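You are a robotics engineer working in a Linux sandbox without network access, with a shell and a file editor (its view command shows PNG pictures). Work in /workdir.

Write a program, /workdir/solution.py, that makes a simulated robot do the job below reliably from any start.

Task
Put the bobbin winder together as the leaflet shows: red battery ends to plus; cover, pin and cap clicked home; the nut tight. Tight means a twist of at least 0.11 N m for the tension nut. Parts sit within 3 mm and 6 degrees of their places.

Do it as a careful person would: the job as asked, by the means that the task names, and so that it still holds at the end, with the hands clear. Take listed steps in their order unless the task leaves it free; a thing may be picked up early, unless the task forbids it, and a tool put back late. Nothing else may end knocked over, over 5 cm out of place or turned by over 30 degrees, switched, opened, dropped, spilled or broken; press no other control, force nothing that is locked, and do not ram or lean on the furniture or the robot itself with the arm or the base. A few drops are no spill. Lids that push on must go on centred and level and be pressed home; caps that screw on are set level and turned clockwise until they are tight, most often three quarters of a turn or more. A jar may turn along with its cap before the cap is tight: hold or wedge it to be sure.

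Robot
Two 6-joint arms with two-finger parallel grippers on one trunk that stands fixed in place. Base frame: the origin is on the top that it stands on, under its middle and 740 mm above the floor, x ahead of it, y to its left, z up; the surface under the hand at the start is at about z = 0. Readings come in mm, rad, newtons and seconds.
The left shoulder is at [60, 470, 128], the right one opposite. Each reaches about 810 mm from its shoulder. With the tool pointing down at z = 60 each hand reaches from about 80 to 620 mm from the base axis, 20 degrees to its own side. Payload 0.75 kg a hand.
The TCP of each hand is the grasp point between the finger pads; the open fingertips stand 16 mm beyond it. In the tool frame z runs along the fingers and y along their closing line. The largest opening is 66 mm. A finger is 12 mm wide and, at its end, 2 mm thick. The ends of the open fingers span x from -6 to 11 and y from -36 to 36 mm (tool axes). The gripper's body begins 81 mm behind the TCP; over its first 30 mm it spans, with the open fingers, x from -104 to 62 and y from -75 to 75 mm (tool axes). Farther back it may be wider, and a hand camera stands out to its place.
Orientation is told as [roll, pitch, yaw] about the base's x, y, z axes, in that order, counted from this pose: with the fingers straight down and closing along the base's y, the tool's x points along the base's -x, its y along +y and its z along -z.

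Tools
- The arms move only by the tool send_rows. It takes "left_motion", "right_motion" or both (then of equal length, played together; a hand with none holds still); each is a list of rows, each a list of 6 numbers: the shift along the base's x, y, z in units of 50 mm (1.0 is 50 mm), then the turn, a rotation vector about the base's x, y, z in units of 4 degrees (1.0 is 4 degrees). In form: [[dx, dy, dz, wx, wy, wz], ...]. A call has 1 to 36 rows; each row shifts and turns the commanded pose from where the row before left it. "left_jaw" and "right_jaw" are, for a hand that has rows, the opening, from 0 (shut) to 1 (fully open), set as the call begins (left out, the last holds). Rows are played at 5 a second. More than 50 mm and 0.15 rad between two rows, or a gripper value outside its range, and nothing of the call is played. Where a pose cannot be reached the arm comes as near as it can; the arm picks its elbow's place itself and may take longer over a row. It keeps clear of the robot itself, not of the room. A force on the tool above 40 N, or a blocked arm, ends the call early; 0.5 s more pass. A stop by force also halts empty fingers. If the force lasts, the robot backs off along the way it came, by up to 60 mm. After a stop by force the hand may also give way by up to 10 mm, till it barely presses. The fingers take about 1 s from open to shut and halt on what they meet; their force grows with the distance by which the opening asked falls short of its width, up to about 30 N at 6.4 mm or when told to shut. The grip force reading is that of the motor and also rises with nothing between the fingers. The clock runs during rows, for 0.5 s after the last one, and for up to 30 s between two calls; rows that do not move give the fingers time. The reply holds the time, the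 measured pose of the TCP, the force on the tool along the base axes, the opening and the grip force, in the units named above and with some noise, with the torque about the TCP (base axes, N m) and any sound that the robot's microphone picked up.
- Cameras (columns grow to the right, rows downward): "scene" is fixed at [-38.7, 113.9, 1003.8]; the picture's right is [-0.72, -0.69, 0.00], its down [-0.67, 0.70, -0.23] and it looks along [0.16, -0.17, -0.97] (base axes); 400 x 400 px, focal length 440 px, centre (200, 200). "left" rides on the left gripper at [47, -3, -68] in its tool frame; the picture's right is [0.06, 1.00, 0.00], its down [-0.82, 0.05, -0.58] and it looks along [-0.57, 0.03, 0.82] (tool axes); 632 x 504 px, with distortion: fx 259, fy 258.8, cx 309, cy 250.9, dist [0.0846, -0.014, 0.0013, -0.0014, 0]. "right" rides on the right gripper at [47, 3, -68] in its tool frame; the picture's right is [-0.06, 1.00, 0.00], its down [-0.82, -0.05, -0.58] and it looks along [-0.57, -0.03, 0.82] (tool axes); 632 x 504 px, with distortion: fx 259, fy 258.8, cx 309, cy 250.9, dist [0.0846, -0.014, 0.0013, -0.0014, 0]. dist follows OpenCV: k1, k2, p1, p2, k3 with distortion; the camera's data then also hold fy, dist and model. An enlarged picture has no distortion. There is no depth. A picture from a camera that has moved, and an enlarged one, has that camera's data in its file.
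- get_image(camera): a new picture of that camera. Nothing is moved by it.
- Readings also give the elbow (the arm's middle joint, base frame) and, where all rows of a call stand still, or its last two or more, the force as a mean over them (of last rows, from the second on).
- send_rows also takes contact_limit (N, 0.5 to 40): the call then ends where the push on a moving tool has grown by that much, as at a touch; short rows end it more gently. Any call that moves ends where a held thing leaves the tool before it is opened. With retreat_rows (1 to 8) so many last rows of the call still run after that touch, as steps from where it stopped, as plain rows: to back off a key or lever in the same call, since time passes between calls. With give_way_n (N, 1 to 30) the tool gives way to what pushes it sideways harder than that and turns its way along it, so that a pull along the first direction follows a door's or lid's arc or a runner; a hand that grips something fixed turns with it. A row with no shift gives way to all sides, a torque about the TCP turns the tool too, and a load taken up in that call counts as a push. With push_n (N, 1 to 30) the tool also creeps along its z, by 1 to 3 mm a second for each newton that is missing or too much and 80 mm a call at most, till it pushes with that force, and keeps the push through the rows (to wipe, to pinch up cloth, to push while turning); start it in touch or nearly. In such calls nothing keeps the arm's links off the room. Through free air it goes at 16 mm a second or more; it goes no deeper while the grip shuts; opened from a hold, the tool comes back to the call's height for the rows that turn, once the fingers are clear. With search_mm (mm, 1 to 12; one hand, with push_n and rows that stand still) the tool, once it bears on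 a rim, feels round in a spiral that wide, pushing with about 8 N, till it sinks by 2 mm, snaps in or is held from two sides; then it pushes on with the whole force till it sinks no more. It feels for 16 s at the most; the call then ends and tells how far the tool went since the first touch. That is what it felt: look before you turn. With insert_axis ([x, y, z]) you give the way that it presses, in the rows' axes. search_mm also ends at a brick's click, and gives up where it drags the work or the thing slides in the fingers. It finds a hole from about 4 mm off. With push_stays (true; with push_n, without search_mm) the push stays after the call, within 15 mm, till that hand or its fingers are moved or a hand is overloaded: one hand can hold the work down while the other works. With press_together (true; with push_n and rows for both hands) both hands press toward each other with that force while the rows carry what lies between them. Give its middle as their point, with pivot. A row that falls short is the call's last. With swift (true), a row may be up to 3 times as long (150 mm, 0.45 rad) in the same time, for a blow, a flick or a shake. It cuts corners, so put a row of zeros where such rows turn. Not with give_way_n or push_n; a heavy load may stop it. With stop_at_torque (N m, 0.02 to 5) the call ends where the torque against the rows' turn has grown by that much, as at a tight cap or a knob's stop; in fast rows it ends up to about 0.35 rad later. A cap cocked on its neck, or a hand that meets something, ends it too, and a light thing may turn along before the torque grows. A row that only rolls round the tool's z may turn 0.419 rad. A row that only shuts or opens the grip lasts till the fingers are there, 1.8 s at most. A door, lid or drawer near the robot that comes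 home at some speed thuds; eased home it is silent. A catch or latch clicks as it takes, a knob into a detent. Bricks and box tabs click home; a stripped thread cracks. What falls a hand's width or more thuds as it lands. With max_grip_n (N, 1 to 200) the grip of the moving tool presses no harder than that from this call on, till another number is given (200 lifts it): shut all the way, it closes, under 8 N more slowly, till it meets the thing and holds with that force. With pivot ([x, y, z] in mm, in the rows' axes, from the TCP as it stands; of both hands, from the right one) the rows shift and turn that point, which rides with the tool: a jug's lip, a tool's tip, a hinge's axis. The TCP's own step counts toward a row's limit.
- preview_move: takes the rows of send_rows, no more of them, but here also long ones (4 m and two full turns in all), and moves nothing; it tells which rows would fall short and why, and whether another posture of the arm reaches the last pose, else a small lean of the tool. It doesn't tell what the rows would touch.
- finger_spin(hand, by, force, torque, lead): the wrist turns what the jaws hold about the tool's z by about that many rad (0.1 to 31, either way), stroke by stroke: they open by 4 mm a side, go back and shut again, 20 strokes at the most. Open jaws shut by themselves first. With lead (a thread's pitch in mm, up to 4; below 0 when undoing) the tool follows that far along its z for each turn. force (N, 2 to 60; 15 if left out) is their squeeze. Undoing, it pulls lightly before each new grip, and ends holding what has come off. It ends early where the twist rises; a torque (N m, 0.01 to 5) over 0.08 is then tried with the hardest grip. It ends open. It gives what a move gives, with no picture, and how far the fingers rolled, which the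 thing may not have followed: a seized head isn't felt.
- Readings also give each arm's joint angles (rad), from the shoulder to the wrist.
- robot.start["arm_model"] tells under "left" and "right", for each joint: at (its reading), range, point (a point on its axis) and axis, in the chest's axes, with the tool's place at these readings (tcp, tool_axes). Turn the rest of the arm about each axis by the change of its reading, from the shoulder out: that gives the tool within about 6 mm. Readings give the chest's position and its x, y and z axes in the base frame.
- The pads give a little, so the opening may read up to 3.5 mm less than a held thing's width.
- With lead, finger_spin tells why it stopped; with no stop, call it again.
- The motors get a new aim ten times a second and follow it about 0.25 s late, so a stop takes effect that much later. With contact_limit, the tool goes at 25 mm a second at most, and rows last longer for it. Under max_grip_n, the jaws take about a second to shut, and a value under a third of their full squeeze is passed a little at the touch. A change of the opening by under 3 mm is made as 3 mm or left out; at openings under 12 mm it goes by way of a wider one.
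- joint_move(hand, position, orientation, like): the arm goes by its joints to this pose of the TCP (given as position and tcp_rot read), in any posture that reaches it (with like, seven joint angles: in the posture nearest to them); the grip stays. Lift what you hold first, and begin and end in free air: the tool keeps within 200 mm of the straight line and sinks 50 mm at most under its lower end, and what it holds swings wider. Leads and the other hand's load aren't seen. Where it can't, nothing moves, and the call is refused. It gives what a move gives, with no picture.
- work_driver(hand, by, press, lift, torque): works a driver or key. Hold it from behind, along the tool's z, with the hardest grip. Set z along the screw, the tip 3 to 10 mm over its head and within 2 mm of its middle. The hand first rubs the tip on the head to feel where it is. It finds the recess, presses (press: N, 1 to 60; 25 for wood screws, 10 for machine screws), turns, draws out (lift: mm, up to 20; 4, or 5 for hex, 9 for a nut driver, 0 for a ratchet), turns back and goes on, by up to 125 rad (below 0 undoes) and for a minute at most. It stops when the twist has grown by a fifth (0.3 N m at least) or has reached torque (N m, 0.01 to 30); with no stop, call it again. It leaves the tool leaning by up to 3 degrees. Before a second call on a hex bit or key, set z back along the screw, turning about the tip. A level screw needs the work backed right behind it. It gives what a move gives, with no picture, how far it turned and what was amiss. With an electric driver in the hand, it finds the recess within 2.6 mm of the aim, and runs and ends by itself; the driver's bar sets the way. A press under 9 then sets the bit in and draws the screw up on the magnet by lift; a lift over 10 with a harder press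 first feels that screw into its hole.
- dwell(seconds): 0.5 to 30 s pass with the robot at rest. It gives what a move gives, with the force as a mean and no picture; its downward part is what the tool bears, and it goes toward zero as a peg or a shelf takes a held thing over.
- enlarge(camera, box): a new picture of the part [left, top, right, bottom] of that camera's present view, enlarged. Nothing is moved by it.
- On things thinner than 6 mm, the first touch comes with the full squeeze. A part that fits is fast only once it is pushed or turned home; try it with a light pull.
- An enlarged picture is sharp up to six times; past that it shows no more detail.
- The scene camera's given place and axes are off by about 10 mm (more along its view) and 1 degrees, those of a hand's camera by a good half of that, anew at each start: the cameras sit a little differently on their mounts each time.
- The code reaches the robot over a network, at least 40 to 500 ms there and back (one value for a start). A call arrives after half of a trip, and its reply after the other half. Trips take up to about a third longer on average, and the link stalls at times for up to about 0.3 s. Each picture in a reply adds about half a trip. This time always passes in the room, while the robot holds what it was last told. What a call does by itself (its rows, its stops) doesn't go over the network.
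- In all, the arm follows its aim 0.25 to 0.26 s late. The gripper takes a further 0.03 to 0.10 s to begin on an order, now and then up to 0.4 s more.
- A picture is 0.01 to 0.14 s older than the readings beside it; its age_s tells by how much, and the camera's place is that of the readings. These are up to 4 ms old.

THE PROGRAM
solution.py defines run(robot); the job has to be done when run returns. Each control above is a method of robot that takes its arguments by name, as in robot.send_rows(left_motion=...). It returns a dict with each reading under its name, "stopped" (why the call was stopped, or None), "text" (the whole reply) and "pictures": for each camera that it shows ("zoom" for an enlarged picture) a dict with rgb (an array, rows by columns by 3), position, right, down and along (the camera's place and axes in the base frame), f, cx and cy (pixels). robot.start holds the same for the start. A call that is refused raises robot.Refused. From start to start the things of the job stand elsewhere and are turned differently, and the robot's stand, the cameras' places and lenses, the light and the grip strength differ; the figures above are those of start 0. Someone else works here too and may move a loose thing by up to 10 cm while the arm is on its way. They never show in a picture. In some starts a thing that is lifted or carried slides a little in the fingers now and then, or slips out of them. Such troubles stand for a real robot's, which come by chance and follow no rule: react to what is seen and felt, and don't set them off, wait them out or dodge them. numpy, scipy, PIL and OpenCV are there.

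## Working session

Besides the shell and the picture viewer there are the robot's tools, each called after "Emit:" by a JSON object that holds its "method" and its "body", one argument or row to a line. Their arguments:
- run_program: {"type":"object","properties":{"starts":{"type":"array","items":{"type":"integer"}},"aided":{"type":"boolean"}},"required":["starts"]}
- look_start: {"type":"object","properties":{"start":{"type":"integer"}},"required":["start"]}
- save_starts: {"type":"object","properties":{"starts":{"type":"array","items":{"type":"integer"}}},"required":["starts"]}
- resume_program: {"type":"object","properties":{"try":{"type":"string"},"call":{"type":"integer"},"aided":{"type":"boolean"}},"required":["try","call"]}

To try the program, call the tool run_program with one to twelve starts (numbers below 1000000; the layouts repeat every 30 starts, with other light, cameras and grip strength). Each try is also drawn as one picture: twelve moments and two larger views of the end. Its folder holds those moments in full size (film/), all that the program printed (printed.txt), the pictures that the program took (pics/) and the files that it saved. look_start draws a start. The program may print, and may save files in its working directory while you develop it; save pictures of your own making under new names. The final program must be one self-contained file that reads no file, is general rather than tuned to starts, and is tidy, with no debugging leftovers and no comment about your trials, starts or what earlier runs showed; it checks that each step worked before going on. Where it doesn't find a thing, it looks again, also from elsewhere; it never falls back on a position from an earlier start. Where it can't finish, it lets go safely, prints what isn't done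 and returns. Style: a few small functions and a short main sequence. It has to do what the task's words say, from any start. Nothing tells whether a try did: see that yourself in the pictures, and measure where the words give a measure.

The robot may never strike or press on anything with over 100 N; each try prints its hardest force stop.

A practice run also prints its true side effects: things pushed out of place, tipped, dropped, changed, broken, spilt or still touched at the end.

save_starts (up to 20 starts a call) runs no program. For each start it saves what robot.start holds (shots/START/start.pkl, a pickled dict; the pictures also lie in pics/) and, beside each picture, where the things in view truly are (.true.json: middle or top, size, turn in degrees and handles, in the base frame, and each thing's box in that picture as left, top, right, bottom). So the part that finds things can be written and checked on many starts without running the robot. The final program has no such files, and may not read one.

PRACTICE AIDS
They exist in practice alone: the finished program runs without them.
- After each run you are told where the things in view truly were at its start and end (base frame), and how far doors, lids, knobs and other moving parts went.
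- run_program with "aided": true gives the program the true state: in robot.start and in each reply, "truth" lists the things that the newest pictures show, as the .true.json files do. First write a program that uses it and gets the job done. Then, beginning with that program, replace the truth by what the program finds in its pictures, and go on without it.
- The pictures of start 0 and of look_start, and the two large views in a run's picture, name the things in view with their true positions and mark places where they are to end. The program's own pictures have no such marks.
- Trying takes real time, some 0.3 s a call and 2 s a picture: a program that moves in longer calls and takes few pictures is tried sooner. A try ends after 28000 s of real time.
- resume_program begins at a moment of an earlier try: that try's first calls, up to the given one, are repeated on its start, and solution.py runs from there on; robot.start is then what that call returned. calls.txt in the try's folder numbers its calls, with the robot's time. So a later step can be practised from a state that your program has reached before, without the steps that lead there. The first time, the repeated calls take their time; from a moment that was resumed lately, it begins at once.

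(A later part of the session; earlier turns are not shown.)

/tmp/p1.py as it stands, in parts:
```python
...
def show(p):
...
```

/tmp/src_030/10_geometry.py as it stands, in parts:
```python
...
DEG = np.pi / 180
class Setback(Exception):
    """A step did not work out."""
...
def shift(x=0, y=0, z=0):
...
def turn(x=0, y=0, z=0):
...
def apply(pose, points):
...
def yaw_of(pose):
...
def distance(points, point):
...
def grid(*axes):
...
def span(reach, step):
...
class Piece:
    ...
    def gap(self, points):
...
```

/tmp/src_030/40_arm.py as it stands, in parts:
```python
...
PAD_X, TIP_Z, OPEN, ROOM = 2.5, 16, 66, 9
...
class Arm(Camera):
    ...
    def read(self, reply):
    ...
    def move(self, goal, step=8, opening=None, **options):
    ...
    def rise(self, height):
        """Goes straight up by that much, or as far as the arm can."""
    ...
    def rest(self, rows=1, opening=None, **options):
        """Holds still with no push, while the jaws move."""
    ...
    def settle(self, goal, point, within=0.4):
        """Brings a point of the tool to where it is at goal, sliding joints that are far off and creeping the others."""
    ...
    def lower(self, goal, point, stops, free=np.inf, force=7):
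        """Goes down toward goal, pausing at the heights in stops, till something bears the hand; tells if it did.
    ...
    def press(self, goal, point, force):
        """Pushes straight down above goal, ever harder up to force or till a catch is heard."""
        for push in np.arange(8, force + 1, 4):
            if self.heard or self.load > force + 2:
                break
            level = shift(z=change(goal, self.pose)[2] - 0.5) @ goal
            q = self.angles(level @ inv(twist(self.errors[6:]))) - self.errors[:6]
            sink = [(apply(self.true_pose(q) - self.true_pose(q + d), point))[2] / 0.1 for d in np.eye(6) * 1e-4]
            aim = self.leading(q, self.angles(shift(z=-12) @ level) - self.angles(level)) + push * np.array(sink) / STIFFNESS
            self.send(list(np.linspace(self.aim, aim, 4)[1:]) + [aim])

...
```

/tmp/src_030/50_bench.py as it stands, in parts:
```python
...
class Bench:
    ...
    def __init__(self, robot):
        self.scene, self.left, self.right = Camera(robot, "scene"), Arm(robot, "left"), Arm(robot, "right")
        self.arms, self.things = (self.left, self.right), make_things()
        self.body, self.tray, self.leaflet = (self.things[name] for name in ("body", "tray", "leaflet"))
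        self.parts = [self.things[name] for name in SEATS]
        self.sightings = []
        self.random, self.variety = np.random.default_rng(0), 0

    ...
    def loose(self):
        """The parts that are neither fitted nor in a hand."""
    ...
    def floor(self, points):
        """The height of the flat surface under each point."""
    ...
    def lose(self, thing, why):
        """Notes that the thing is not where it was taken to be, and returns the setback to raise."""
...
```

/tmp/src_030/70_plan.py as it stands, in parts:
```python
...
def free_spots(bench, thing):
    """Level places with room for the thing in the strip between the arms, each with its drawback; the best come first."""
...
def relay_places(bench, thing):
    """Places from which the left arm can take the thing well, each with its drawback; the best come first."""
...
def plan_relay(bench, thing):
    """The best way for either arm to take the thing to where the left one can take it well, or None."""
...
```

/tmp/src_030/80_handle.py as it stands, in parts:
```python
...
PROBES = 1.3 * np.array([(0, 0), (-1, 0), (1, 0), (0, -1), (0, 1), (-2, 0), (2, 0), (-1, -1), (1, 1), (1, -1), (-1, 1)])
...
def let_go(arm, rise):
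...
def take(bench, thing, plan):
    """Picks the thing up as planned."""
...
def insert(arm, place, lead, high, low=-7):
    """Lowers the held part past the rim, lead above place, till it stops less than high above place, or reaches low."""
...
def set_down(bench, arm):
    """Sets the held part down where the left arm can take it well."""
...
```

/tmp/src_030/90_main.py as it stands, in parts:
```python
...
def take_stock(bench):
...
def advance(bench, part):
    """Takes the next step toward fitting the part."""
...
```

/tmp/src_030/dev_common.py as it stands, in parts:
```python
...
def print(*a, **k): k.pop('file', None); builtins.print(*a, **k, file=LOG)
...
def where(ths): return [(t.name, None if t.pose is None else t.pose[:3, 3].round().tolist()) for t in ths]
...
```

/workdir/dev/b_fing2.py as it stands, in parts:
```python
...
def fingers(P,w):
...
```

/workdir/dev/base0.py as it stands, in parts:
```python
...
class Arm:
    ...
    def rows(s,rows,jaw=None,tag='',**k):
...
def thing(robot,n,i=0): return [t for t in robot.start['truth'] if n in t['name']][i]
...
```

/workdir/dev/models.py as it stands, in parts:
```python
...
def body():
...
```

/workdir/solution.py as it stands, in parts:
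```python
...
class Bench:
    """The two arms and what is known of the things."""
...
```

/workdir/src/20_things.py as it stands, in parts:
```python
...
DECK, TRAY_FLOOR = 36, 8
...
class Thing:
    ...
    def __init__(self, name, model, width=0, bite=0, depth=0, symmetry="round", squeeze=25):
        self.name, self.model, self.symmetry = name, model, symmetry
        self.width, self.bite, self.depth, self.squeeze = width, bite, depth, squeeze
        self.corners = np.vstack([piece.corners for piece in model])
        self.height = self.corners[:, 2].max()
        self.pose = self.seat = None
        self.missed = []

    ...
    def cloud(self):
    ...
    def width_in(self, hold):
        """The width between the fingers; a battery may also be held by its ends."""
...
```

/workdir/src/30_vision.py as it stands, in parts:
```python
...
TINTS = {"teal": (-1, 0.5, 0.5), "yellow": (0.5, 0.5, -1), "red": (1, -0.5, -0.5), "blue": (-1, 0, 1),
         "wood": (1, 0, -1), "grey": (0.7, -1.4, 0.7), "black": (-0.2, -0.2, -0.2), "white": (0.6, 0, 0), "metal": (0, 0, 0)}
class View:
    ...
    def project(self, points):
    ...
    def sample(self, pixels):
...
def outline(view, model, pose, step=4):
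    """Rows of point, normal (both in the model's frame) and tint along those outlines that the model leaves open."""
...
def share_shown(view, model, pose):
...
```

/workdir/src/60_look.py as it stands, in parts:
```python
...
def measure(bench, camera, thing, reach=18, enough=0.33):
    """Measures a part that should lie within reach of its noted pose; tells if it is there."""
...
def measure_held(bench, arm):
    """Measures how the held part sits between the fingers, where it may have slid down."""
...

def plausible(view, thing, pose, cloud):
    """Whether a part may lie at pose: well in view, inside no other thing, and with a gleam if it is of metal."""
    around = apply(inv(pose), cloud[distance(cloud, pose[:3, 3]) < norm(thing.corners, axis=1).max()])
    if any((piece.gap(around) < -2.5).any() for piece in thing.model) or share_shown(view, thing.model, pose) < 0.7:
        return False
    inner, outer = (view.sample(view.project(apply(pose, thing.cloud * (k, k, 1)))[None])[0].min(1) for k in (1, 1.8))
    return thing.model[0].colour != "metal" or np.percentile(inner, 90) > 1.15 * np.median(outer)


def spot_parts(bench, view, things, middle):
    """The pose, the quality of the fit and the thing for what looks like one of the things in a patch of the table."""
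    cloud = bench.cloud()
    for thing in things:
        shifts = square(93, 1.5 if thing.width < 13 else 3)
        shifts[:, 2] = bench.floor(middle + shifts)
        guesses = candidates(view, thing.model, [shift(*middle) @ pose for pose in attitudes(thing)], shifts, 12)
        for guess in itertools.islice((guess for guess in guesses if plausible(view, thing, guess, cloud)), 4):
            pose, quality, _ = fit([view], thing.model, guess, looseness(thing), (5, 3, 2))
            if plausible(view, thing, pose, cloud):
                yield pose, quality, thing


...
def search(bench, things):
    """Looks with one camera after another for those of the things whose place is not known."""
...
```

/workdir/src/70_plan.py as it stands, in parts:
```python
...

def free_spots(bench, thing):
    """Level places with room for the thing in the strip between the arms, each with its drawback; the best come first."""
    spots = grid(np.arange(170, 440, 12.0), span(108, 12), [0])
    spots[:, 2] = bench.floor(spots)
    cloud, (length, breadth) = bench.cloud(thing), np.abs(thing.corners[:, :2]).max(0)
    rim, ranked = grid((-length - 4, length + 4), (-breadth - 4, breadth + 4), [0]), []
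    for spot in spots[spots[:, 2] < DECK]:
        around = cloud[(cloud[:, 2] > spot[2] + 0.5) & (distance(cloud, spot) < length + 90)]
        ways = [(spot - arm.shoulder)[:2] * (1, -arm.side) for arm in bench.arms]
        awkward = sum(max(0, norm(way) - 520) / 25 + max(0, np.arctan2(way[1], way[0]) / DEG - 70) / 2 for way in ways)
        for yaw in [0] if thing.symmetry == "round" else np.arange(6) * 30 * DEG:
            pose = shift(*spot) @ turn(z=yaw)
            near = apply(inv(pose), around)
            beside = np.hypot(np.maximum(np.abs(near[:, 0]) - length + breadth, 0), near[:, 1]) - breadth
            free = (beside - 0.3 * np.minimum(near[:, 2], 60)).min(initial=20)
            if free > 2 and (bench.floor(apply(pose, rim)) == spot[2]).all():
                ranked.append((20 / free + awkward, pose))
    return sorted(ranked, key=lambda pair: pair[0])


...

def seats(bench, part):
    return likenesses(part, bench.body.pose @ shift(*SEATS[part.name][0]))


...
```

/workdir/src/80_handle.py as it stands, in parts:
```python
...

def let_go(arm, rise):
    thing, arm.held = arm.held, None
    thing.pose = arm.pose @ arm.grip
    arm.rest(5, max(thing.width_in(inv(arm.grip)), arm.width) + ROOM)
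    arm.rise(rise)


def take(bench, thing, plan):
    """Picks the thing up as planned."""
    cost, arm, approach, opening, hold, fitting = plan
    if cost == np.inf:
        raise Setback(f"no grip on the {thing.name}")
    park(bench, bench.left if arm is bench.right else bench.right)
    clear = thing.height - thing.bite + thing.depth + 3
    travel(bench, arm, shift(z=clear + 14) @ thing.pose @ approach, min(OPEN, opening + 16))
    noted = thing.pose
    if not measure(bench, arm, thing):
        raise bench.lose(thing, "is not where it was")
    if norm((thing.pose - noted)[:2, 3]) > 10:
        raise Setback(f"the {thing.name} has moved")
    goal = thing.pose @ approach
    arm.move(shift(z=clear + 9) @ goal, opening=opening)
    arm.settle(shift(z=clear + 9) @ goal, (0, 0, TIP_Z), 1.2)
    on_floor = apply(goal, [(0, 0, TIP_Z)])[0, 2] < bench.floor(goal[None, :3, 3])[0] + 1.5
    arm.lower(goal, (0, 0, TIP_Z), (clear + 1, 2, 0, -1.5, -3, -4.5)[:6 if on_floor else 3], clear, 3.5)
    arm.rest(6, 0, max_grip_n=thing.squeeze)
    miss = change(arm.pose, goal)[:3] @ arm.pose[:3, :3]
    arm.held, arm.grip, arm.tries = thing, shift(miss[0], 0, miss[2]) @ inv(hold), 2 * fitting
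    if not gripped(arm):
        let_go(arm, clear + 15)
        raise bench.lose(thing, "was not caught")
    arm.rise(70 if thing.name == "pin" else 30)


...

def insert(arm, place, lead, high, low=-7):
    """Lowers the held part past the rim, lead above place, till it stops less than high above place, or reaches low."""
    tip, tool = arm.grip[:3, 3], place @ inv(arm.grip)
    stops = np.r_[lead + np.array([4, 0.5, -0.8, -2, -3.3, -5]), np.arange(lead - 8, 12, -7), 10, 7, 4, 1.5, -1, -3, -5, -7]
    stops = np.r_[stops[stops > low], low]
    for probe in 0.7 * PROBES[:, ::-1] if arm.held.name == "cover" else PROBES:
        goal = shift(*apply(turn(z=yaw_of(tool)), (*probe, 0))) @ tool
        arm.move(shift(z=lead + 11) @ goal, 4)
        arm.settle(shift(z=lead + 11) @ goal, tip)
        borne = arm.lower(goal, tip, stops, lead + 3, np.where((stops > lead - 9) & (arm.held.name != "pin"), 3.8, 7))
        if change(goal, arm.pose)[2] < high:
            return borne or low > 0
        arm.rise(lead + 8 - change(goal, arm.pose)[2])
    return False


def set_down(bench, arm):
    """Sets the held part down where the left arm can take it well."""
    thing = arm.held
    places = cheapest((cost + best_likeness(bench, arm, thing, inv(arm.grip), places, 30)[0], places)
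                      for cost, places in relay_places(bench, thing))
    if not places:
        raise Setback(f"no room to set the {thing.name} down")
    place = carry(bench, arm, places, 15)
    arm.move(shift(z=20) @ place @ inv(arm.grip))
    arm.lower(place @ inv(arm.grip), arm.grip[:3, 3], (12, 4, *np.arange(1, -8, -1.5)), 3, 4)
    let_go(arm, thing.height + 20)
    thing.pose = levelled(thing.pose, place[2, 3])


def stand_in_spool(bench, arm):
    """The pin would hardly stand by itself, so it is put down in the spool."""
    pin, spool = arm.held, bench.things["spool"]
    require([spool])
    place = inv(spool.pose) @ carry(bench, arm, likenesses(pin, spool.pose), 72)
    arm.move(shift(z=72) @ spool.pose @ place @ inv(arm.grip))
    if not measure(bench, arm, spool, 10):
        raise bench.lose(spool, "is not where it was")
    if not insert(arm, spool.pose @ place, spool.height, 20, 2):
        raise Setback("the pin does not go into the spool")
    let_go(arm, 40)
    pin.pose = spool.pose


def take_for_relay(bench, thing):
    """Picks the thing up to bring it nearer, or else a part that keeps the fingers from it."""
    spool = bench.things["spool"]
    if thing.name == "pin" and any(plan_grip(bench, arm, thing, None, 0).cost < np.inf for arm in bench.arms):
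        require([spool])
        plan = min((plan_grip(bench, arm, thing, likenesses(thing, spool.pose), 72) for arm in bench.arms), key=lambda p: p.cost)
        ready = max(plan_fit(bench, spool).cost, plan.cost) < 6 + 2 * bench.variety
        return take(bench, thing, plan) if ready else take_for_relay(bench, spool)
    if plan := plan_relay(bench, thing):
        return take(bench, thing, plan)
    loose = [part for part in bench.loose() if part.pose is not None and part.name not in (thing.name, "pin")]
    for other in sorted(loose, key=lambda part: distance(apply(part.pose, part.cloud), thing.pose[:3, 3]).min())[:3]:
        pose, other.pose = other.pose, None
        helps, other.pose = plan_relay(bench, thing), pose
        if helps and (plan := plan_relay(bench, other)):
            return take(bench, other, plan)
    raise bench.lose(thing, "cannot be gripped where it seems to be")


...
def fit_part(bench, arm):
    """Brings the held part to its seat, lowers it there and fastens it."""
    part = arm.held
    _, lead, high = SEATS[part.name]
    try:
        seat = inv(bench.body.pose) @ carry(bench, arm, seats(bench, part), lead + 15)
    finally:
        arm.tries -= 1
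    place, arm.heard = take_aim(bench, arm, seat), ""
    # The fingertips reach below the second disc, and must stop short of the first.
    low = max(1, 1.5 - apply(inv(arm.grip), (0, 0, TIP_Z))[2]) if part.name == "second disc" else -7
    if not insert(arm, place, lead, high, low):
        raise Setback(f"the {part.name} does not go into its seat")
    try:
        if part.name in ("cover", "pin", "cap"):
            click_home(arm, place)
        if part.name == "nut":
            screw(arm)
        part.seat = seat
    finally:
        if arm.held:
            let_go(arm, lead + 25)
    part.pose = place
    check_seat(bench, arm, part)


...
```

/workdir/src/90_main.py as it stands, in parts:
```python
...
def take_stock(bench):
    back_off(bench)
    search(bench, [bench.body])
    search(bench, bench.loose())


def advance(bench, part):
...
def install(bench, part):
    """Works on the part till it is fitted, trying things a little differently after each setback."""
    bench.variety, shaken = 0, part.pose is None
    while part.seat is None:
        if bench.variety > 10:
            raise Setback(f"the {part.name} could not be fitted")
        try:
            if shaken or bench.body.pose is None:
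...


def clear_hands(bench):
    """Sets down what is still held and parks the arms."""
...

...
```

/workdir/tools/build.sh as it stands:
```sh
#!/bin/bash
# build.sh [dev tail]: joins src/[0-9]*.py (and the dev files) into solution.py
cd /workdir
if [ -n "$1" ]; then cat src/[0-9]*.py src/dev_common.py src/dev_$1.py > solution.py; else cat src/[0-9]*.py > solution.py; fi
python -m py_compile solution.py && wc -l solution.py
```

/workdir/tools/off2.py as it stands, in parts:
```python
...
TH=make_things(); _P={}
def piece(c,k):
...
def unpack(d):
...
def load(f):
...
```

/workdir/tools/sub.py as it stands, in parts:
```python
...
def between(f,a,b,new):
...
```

View /tmp/m.png

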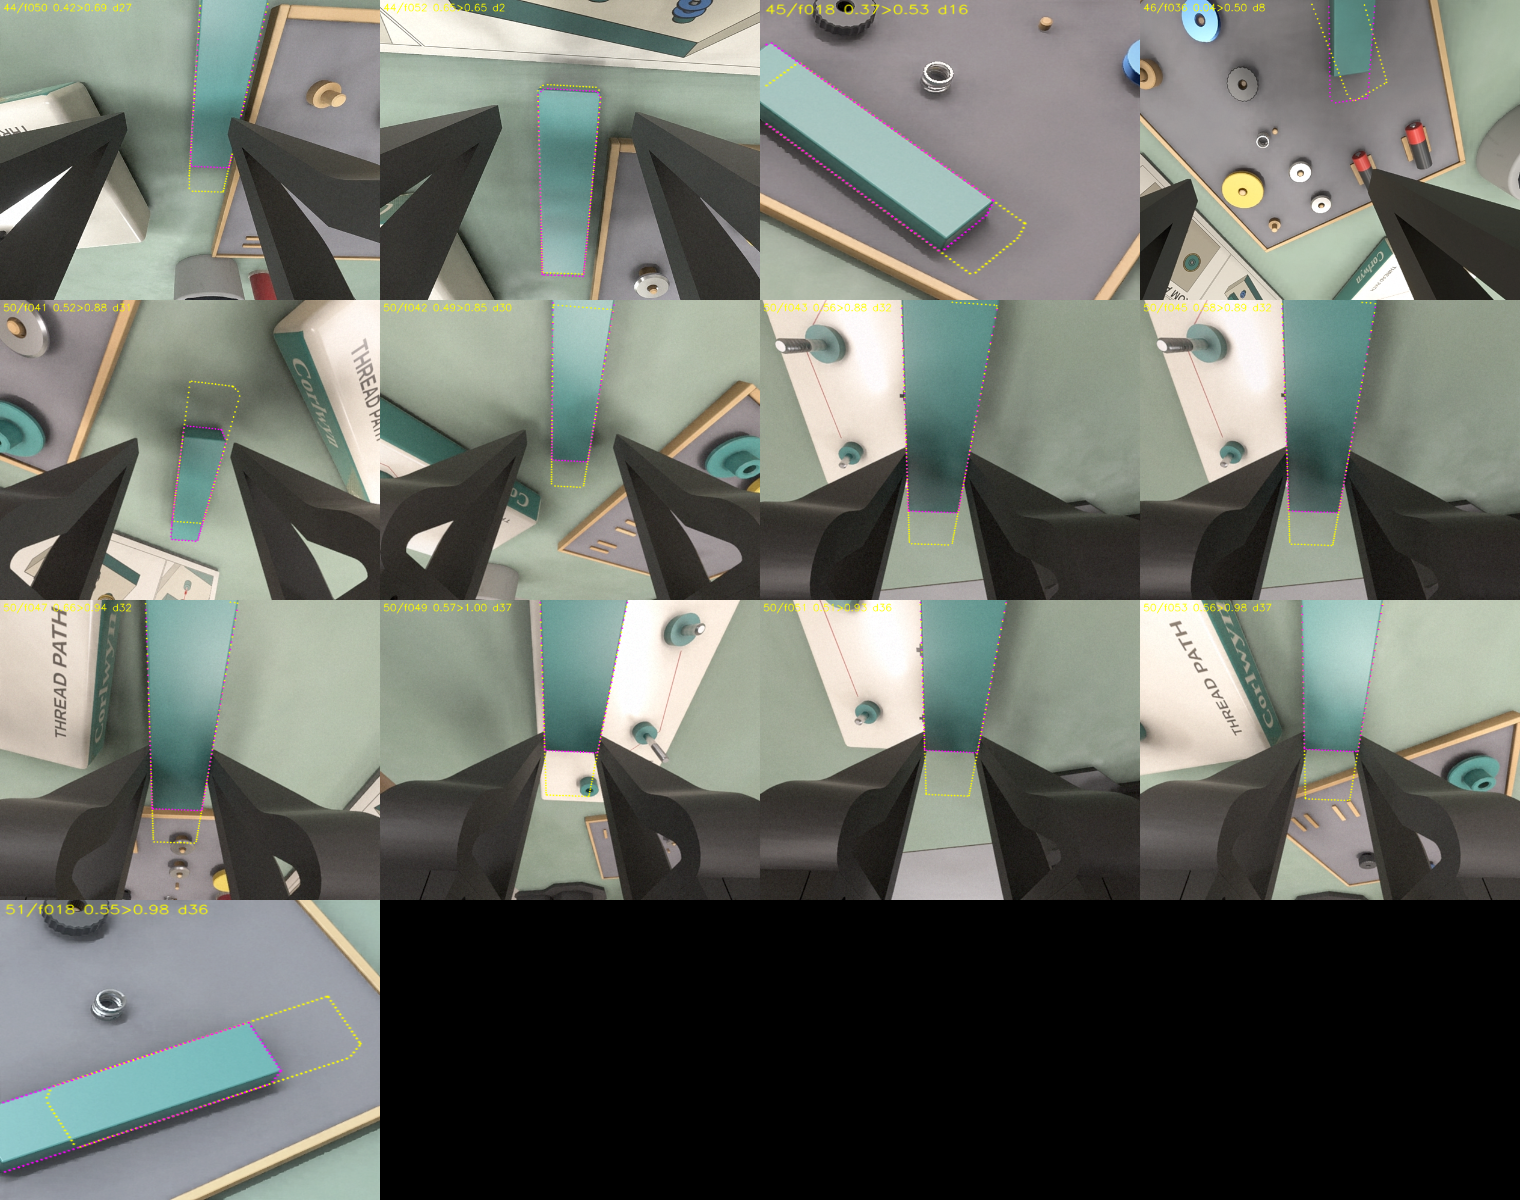

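```bash
cd /workdir && cat > /tmp/h20.py <<'E'
exec(open('/workdir/tools/off2.py').read())
R=collections.defaultdict(list) if 0 else {}
for f in sorted(glob.glob('/workdir/runs/02[89]_start*/f*.pkl')+glob.glob('/workdir/runs/030_start*/f*.pkl')):
    d=pickle.load(open(f,'rb'))
    if d['thing'] not in('cover','cap','rest','bobbin') or d['kind']!='measure' or d['q']<.3: continue
    th=TH[d['thing']]
    if d['pose'][2,3]>30: continue
    try: v=unpack(d['views'][-1])
    except Exception as e: continue
    pose=d['pose']; rows=outline(v,th.model,pose)
    inner,outer=(np.log(v.sample(v.project(apply(pose,rows[:,:3]+k*rows[:,3:6]))[None])[0]+12)@TINTS[th.model[0].colour] for k in (-3,3))
    R.setdefault(d['thing'],[]).append((round(float(np.median(inner)-np.percentile(outer,80)),2),round(d['q'],2),f[-11:-4]))
for k,v in R.items(): print(k,len(v),sorted(v)[:14])
E
time python /tmp/h20.py
```

```text
cover 100 [(-0.05, np.float64(0.85), '31/f035'), (-0.01, np.float64(0.38), '56/f045'), (-0.0, np.float64(0.38), '46/f033'), (-0.0, np.float64(0.38), '46/f035'), (0.0, np.float64(0.41), '56/f044'), (0.01, np.float64(1.0), '38/f018'), (0.18, np.float64(0.48), '55/f018'), (0.19, np.float64(0.49), '50/f042'), (0.19, np.float64(0.52), '50/f048'), (0.21, np.float64(0.68), '30/f050'), (0.22, np.float64(0.37), '45/f018'), (0.23, np.float64(0.42), '44/f050'), (0.23, np.float64(0.78), '38/f047'), (0.23, np.float64(0.8), '30/f048')]
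rest 60 [(0.13, np.float64(0.9), '53/f020'), (0.37, np.float64(0.92), '41/f020'), (0.39, np.float64(0.38), '53/f054'), (0.4, np.float64(0.98), '33/f020'), (0.45, np.float64(0.8), '46/f020'), (0.45, np.float64(0.86), '32/f020'), (0.46, np.float64(0.82), '54/f020'), (0.48, np.float64(0.44), '55/f058'), (0.48, np.float64(0.5), '57/f059'), (0.48, np.float64(0.97), '35/f021'), (0.48, np.float64(0.98), '51/f058'), (0.5, np.float64(0.62), '54/f059'), (0.5, np.float64(0.93), '50/f020'), (0.51, np.float64(0.84), '39/f020')]
bobbin 78 [(-0.03, np.float64(0.49), '55/f026'), (0.0, np.float64(0.96), '51/f100'), (0.0, np.float64(0.97), '46/f117'), (-0.0, np.float64(0.99), '32/f098'), (0.01, np.float64(0.67), '34/f119'), (0.01, np.float64(0.71), '33/f095'), (0.01, np.float64(0.81), '32/f096'), (0.01, np.float64(0.88), '36/f093'), (0.01, np.float64(0.88), '38/f102'), (0.01, np.float64(0.88), '51/f098'), (0.01, np.float64(0.89), '35/f097'), (0.01, np.float64(0.92), '48/f109'), (0.01, np.float64(0.92), '57/f099'), (0.01, np.float64(0.93), '43/f097')]
cap 66 [(0.14, np.float64(0.94), '31/f031'), (0.17, np.float64(1.0), '37/f027'), (0.2, np.float64(0.99), '37/f067'), (0.21, np.float64(0.67), '33/f028'), (0.21, np.float64(0.95), '53/f066'), (0.21, np.float64(1.0), '48/f027'), (0.22, np.float64(0.89), '35/f066'), (0.22, np.float64(0.99), '32/f071'), (0.23, np.float64(0.71), '52/f030'), (0.23, np.float64(0.97), '42/f070'), (0.23, np.float64(0.98), '39/f069'), (0.24, np.float64(1.0), '56/f030'), (0.25, np.float64(0.9), '55/f068'), (0.25, np.float64(0.97), '36/f066')]
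real	0m4.718s
user	0m3.409s
sys	0m0.844s
```

```bash
cd /workdir && grep -n -B14 -A14 "was stopped" runs/030_start55/log.txt | grep -v roll | cut -c1-330 | head -60; grep -h -B1 "heard" runs/030_start*/log.txt | grep press | awk '{print $NF}' | tr -d ']' | sort -n | tr '\n' ' '
```

```text
94-take fit left cover 2.3 lean 0 t=394 cpu=68
95-  [046] measure l cover q=0.87 s=0.8 at (287.7,15.1,0.1) tilt 0.0 d=(-1.1,3.6,0.1,0,0,0.1)
96-    lower l (-0.2,1.1,17.4|2) (-0.0,-0.6,2.5|1) (0.3,-0.7,-0.1|3)
97-    width 27.6 28.6 26.8
98--- advance cover call 264 t=419
99-    width 27.6 28.6 27.1
100-  [047] measure_held l cover q=0.95 s=0.7 at (207.7,90.2,90.4) tilt 0.1 d=(-0.9,0.4,0.8,-0.1,0,-0.3)
101-  [048] measure_body l  q=0.82 s=0.1 at (190,139.9,0.6) tilt 0.3 d=(0.3,-0.3,0.3,0.1,0.3,0)
102-    lower l (1.0,0.5,18.4|2) (0.0,-0.5,14.3|1) (0.2,-1.0,12.9|2) (0.3,-1.0,12.3|2) (0.5,-1.1,11.5|2) (0.5,-0.7,10.5|4) (0.2,-0.6,8.1|2) (0.3,-0.4,7.4|16)
103-    lower l (0.5,-0.2,18.3|2) (0.2,0.2,14.6|2) (0.4,0.5,13.6|2) (0.4,0.1,12.4|2) (0.4,-0.4,11.2|2) (0.2,0.2,9.4|2) (-0.0,0.6,7.7|2) (0.4,-0.1,4.1|2) (0.3,0.2,1.9|2) (0.4,-0.2,1.4|12)
104-    press [ 1.37 -0.44  1.24] [-0.2, 1.6, 18.0]
105-    ! l 476 310 ['heard: snap']
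106-    press [ 1.45 -0.18  0.15] [0.6, -1.0, 30.3]
107-    ! l 477 311 ['stopped in row 2 (left hand): the force on the tool passed its limit at 40 N (the readings are from after the stop); the commanded pose is now the measured one']
108:SETBACK the left arm was stopped
109:Trying again: the left arm was stopped.
110-install cover  t=477 cpu=69 call=311
111--- advance pin call 311 t=477
112-take relay right spool 1.1 lean 0 t=477 cpu=70
113-  [049] measure r spool q=0.70 s=1.0 at (297.1,-243.9,8.5) tilt 0.1 d=(-0.9,0.3,0.5,-0.1,0,0)
114-    lower r (0.4,-0.1,24.9|2) (0.4,0.5,3.4|3) (0.5,0.4,1.6|1)
115-    width 36.6 37 26.9
116--- advance pin call 323 t=502
117-    width 36.6 37 27.6
118-  [050] measure_held r spool q=0.68 s=1.0 at (266,-2.5,40.4) tilt 0.7 d=(-1.6,-0.2,1.8,-0.3,-0.7,-0.1)
119-    lower r (0.5,-0.3,12.0|2) (-0.2,-0.2,4.6|3) (-0.1,-0.1,2.6|10)
120-set_down right  t=518 cpu=72 call=332
121--- advance pin call 332 t=518
122-take relay right pin 1.0 lean 0 t=518 cpu=72
123-  [051] measure r pin q=0.74 s=0.8 at (289.6,-289.7,8) tilt 0.0 d=(-1,-0.2,0,0,0,0)
--
289-    ! l 1242 798 ['stopped in row 2 (left hand): the torque grew by the amount asked; the commanded pose is now the measured one']
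290:SETBACK the left arm was stopped
299-  [101] measure_body l  q=0.75 s=0.1 at (189.2,141.1,0.2) tilt 0.3 d=(-1,-1.9,0.2,0.1,-0.3,-0.8)
300-  [102] measure l nut q=0.76 s=1.0 at (160.1,159,68.3) tilt 4.7 d=(0.4,-0.4,0.1,-2.4,-3.8,0)
301-install nut  t=1256 cpu=116 call=813
302--- advance bobbin call 813 t=1256
303-take relay right bobbin 2.2 lean 0 t=1256 cpu=119
304-  [103] measure r bobbin q=0.91 s=1.0 at (224.9,-289.2,14.1) tilt 0.0 d=(-2.3,0.1,0.1,0,0,0)
10.0 13.7 14.1 15.1 16.4 17.4 18.0 
```

```bash
cd /workdir && python - <<'E'
import sys; sys.path.insert(0,'tools'); from sub import *
between('60_look.py','def plausible(','def spot_parts(','''def plausible(view, thing, pose, cloud):
    """Whether a part may lie at pose: well in view, inside no other thing, and unlike the bare table in looks."""
    def colours(points):
        return view.sample(view.project(apply(pose, points))[None])[0]

    around = apply(inv(pose), cloud[distance(cloud, pose[:3, 3]) < norm(thing.corners, axis=1).max()])
    if any((piece.gap(around) < -2.5).any() for piece in thing.model) or share_shown(view, thing.model, pose) < 0.7:
        return False
    if thing.name == "cover":
        rows = outline(view, thing.model, pose)
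        inner, outer = (np.log(colours(rows[:, :3] + k * rows[:, 3:6]) + 12) @ TINTS["teal"] for k in (-6, 6))
        return np.median(inner) > np.percentile(outer, 70) + 0.06
    inner, outer = (colours(thing.cloud * (k, k, 1)).min(1) for k in (1, 1.8))
    return thing.model[0].colour != "metal" or np.percentile(inner, 90) > 1.15 * np.median(outer)


''')
# relay places
between('70_plan.py','def free_spots(','    cloud, (length, breadth)','''def free_spots(bench, thing):
    """Level places with room for the thing, each with its drawback; the best come first.

    They lie in the strip between the arms, or on the left arm's side for a thing that is being put aside.
    """
    spots = grid(np.arange(170, 440, 12.0), span(108, 12) + 220 * thing.aside, [0])
    spots[:, 2] = bench.floor(spots)
''')
sub('70_plan.py','for spot in spots[spots[:, 2] < DECK]:','for spot in spots[(spots[:, 2] < DECK) | (thing.name == "cover")]:')
sub('70_plan.py','for arm in bench.arms]\n        awkward = sum(','for arm in bench.arms[:2 - thing.aside]]\n        awkward = sum(')
sub('70_plan.py','ranked.append((20 / free + awkward, pose))','ranked.append((20 / free + awkward + 4 * (spot[2] == DECK), pose))')
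sub('20_things.py','self.missed = []','self.missed, self.aside = [], False')
sub('70_plan.py','def seats(bench, part):','''def obstacle(bench, thing):
    """A loose part that keeps the thing from being relayed, or None."""
    poses = {part: part.pose for part in bench.loose() if part.pose is not None and part.name not in (thing.name, "pin")}
    try:
        for part in sorted(poses, key=lambda part: distance(apply(part.pose, part.cloud), thing.pose[:3, 3]).min()):
            part.pose = None
            if plan_relay(bench, thing):
                return part
        return None
    finally:
        for part, pose in poses.items():
            part.pose = pose


def seats(bench, part):''')
between('80_handle.py','    loose = [part for part in bench.loose() if part.pose is not None and part.name not in (thing.name, "pin")]','    raise bench.lose(thing, "cannot be gripped','''    if other := obstacle(bench, thing):
        for other.aside in True, False:
            if plan := plan_relay(bench, other):
                return take(bench, other, plan)
''')
sub('80_handle.py','or else a part that keeps the fingers from it.','or else a part that is in its way.')
sub('80_handle.py','''                      for cost, places in relay_places(bench, thing))
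    if not places:''','''                      for cost, places in relay_places(bench, thing))
    thing.aside = False
    if not places:''')
# let go
between('80_handle.py','def let_go(','def take(bench','''def let_go(arm, rise):
    thing, arm.held = arm.held, None
    thing.pose = arm.pose @ arm.grip
    opening = max(thing.width_in(inv(arm.grip)), arm.width) + ROOM
    for _ in range(3):
        with suppress(Setback):
            arm.rest(5, opening)
            break
    arm.rise(rise)


def look_again(bench, arm, thing):
    """Makes sure of a part's place just before the grip; a pin that stands in the spool is known by the spool."""
    spool, noted = bench.things["spool"], thing.pose
    nested = thing.name == "pin" and spool.pose is not None and norm((spool.pose - noted)[:2, 3]) < 8
    mark = spool if nested else thing
    if not measure(bench, arm, mark):
        raise bench.lose(mark, "is not where it was")
    thing.pose = shift(*(mark.pose - thing.pose)[:3, 3]) @ thing.pose
    if norm((thing.pose - noted)[:2, 3]) > 10:
        raise Setback(f"the {thing.name} has moved")


''')
between('80_handle.py','    noted = thing.pose\n    if not measure(bench, arm, thing):','    goal = thing.pose @ approach','    look_again(bench, arm, thing)\n')
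# insert
between('80_handle.py','def insert(','def set_down(','''def insert(bench, arm, place, lead, high, low=-7):
    """Lowers the held part past the rim, lead above place, till it stops less than high above place, or reaches low."""
    def height():
        return (arm.pose @ arm.grip - place)[2, 3]

    stops = np.r_[lead + np.array([4, 0.5, -0.8, -2, -3.3, -5]), np.arange(lead - 8, 12, -7), 10, 7, 4, 1.5, -1, -3, -5, -7]
    stops = np.r_[stops[stops > low], low]
    forces = np.where((stops > lead - 9) & (arm.held.name != "pin"), 3.8, 7)
    for probe in 0.7 * PROBES[:, ::-1] if arm.held.name == "cover" else PROBES:
        tip, tool = arm.grip[:3, 3], place @ inv(arm.grip)
        goal = shift(*apply(turn(z=yaw_of(tool)), (*probe, 0))) @ tool
        arm.move(shift(z=lead + 11) @ goal, 4)
        arm.settle(shift(z=lead + 11) @ goal, tip)
        borne = arm.lower(goal, tip, stops, lead + 3, forces)
        if high <= height() < lead - 12:
            # Well past the rim and yet too high: the part may have slid down in the fingers.
            measure_held(bench, arm)
        if height() < high:
            return borne or low > 0
        arm.rise(lead + 8 - height())
    return False


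''')
sub('80_handle.py','insert(arm, spool.pose @ place','insert(bench, arm, spool.pose @ place')
sub('80_handle.py','insert(arm, place, lead, high, low):\n        raise','insert(bench, arm, place, lead, high, low):\n        raise')
sub('40_arm.py','np.arange(8, force + 1, 4)','np.arange(7, force + 1, 3)')
# shaken
sub('50_bench.py','self.random, self.variety = np.random.default_rng(0), 0','self.random, self.variety, self.shaken = np.random.default_rng(0), 0, False')
between('90_main.py','    bench.variety, shaken = 0, part.pose is None','def clear_hands','''    bench.variety = 0
    bench.shaken |= part.pose is None
    while part.seat is None:
        if bench.variety > 10:
            raise Setback(f"the {part.name} could not be fitted")
        try:
            if bench.shaken or bench.body.pose is None:
                take_stock(bench)
            advance(bench, part)
        except Setback as setback:
            print(f"Trying again: {setback}.")
            bench.variety, bench.shaken = bench.variety + 1, True


''')
sub('90_main.py','''    search(bench, bench.loose())
''','''    search(bench, bench.loose())
    bench.shaken = False
''')
E
cat > /tmp/p3.py <<'E'
exec(open('/tmp/p1.py').read().split("if len(sys.argv)")[0])
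fs=free_spots(b,c); print(len(fs))
for cost,places in list(relay_places(b,c))[:8]: print(round(cost,1),places[0][:3,3],round(yaw_of(places[0])/DEG))
t=time.time(); o=obstacle(b,c); print(o and o.name,time.time()-t)
if o:
    o.aside=True; c=o; print(show(plan_relay(b,o)))
    for cost,places in list(relay_places(b,c))[:4]: print(round(cost,1),places[0][:3,3],round(yaw_of(places[0])/DEG))
E
python /tmp/p3.py
```

```text
[  31.87 -150.16   -0.02] 94.79684930038103 [-0.35  0.06 -0.24  0.95 -0.77  1.78]
('right', np.float64(17.1), array([  37., -155.,   23.]), array([-0.4 ,  0.58, -0.71]), 58, array([ 1.3 ,  0.01,  2.63,  1.63,  0.59, -2.4 ])) 1.4913554191589355
None 2.481361150741577
5
spool 10.962889432907104
('left', np.float64(1.3), array([418.,  52.,  52.]), array([ 0.,  0., -1.]), 46, array([-0.85,  0.78,  0.95, -0.04,  1.4 , -0.8 ]))
1.8 [170. 328.   0.] 0
2.1 [338. 304.   0.] 0
2.2 [350. 208.   0.] 0
1.9 [350. 244.   0.] 0
```

```bash
cd /workdir && tools/build.sh full && python -m pyflakes solution.py 2>/dev/null | head; cat > /tmp/p4.py <<'E'
exec(open('/workdir/tools/off2.py').read())
import time
class R: start=pickle.load(open('/workdir/shots/26/start.pkl','rb')); Refused=KeyError
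b=Bench(R); n=0
# the cover must still be spotted in the saved search tiles
for run in ('030_start46','030_start48','030_start50','030_start52','030_start56','029_start43','029_start44','029_start45','028_start31','028_start36'):
    out=[]
    for f in sorted(glob.glob(f'/workdir/runs/{run}/t*.pkl'))[:45]:
        d=pickle.load(open(f,'rb'))
        if d['around'] is None or dict(d['marks'])['cover'] is not None: continue
        for k,p in d['marks']: b.things[k].pose=p
        mid=d['around'].mean(0)*(1,1,0)
        for p,q,t in spot_parts(b,unpack(d['view']),[b.things['cover']],mid):
            if q>.3: out.append((f[-8:-4],d['cam'][0],p[:2,3].round().tolist(),round(float(q),2)))
    print(run,out)
E
time python /tmp/p4.py
```

```text
1759 solution.py
030_start46 [('t037', 'r', [114.0, -222.0], 0.68), ('t041', 'r', [114.0, -209.0], 0.47), ('t041', 'r', [118.0, -211.0], 0.98), ('t041', 'r', [118.0, -211.0], 0.62), ('t042', 'r', [140.0, -154.0], 0.4), ('t042', 'r', [140.0, -154.0], 0.4)]
030_start48 [('t014', 's', [453.0, -258.0], 0.72), ('t014', 's', [453.0, -258.0], 0.73), ('t014', 's', [452.0, -270.0], 0.51)]
030_start50 [('t018', 's', [520.0, -352.0], 0.95), ('t018', 's', [520.0, -352.0], 0.95), ('t018', 's', [514.0, -360.0], 0.79), ('t018', 's', [509.0, -366.0], 0.77), ('t019', 's', [545.0, -321.0], 0.55), ('t019', 's', [536.0, -333.0], 0.65), ('t019', 's', [553.0, -311.0], 0.51), ('t019', 's', [536.0, -333.0], 0.65)]
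030_start52 [('t004', 's', [89.0, -220.0], 1.0), ('t004', 's', [89.0, -220.0], 1.0), ('t004', 's', [89.0, -213.0], 0.75), ('t004', 's', [89.0, -211.0], 0.73)]
030_start56 [('t004', 's', [32.0, -150.0], 1.0), ('t004', 's', [33.0, -158.0], 0.75), ('t004', 's', [32.0, -150.0], 1.0), ('t004', 's', [33.0, -159.0], 0.74), ('t005', 's', [32.0, -150.0], 0.98), ('t005', 's', [31.0, -141.0], 0.83), ('t005', 's', [32.0, -150.0], 0.99), ('t005', 's', [31.0, -132.0], 0.83), ('t024', 's', [32.0, -150.0], 1.0), ('t024', 's', [33.0, -158.0], 0.73), ('t024', 's', [32.0, -150.0], 1.0), ('t024', 's', [33.0, -158.0], 0.73), ('t025', 's', [32.0, -150.0], 0.98), ('t025', 's', [31.0, -141.0], 0.8), ('t025', 's', [32.0, -150.0], 0.97), ('t025', 's', [31.0, -141.0], 0.8)]
029_start43 [('t009', 's', [218.0, -212.0], 0.91), ('t009', 's', [215.0, -220.0], 0.7), ('t009', 's', [218.0, -212.0], 0.9), ('t009', 's', [215.0, -221.0], 0.71)]
029_start44 [('t008', 's', [286.0, -367.0], 1.0), ('t008', 's', [279.0, -366.0], 0.83), ('t008', 's', [286.0, -367.0], 1.0), ('t008', 's', [286.0, -367.0], 1.0), ('t013', 's', [286.0, -367.0], 1.0), ('t013', 's', [295.0, -369.0], 0.72), ('t013', 's', [286.0, -367.0], 1.0), ('t013', 's', [286.0, -367.0], 1.0)]
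029_start45 [('t008', 's', [128.0, -182.0], 0.93), ('t008', 's', [128.0, -182.0], 0.91), ('t008', 's', [127.0, -188.0], 0.72), ('t008', 's', [129.0, -162.0], 0.63), ('t009', 's', [130.0, -144.0], 0.56), ('t009', 's', [129.0, -153.0], 0.61), ('t009', 's', [131.0, -132.0], 0.49), ('t009', 's', [130.0, -143.0], 0.57)]
028_start31 [('t009', 's', [190.0, -257.0], 0.73), ('t009', 's', [193.0, -248.0], 0.6), ('t009', 's', [190.0, -258.0], 0.73), ('t009', 's', [190.0, -258.0], 0.73)]
028_start36 [('t009', 's', [212.0, -271.0], 0.9), ('t009', 's', [212.0, -271.0], 0.91), ('t009', 's', [209.0, -279.0], 0.74), ('t009', 's', [214.0, -265.0], 0.75)]
real	4m49.180s
user	4m29.447s
sys	0m37.269s
```

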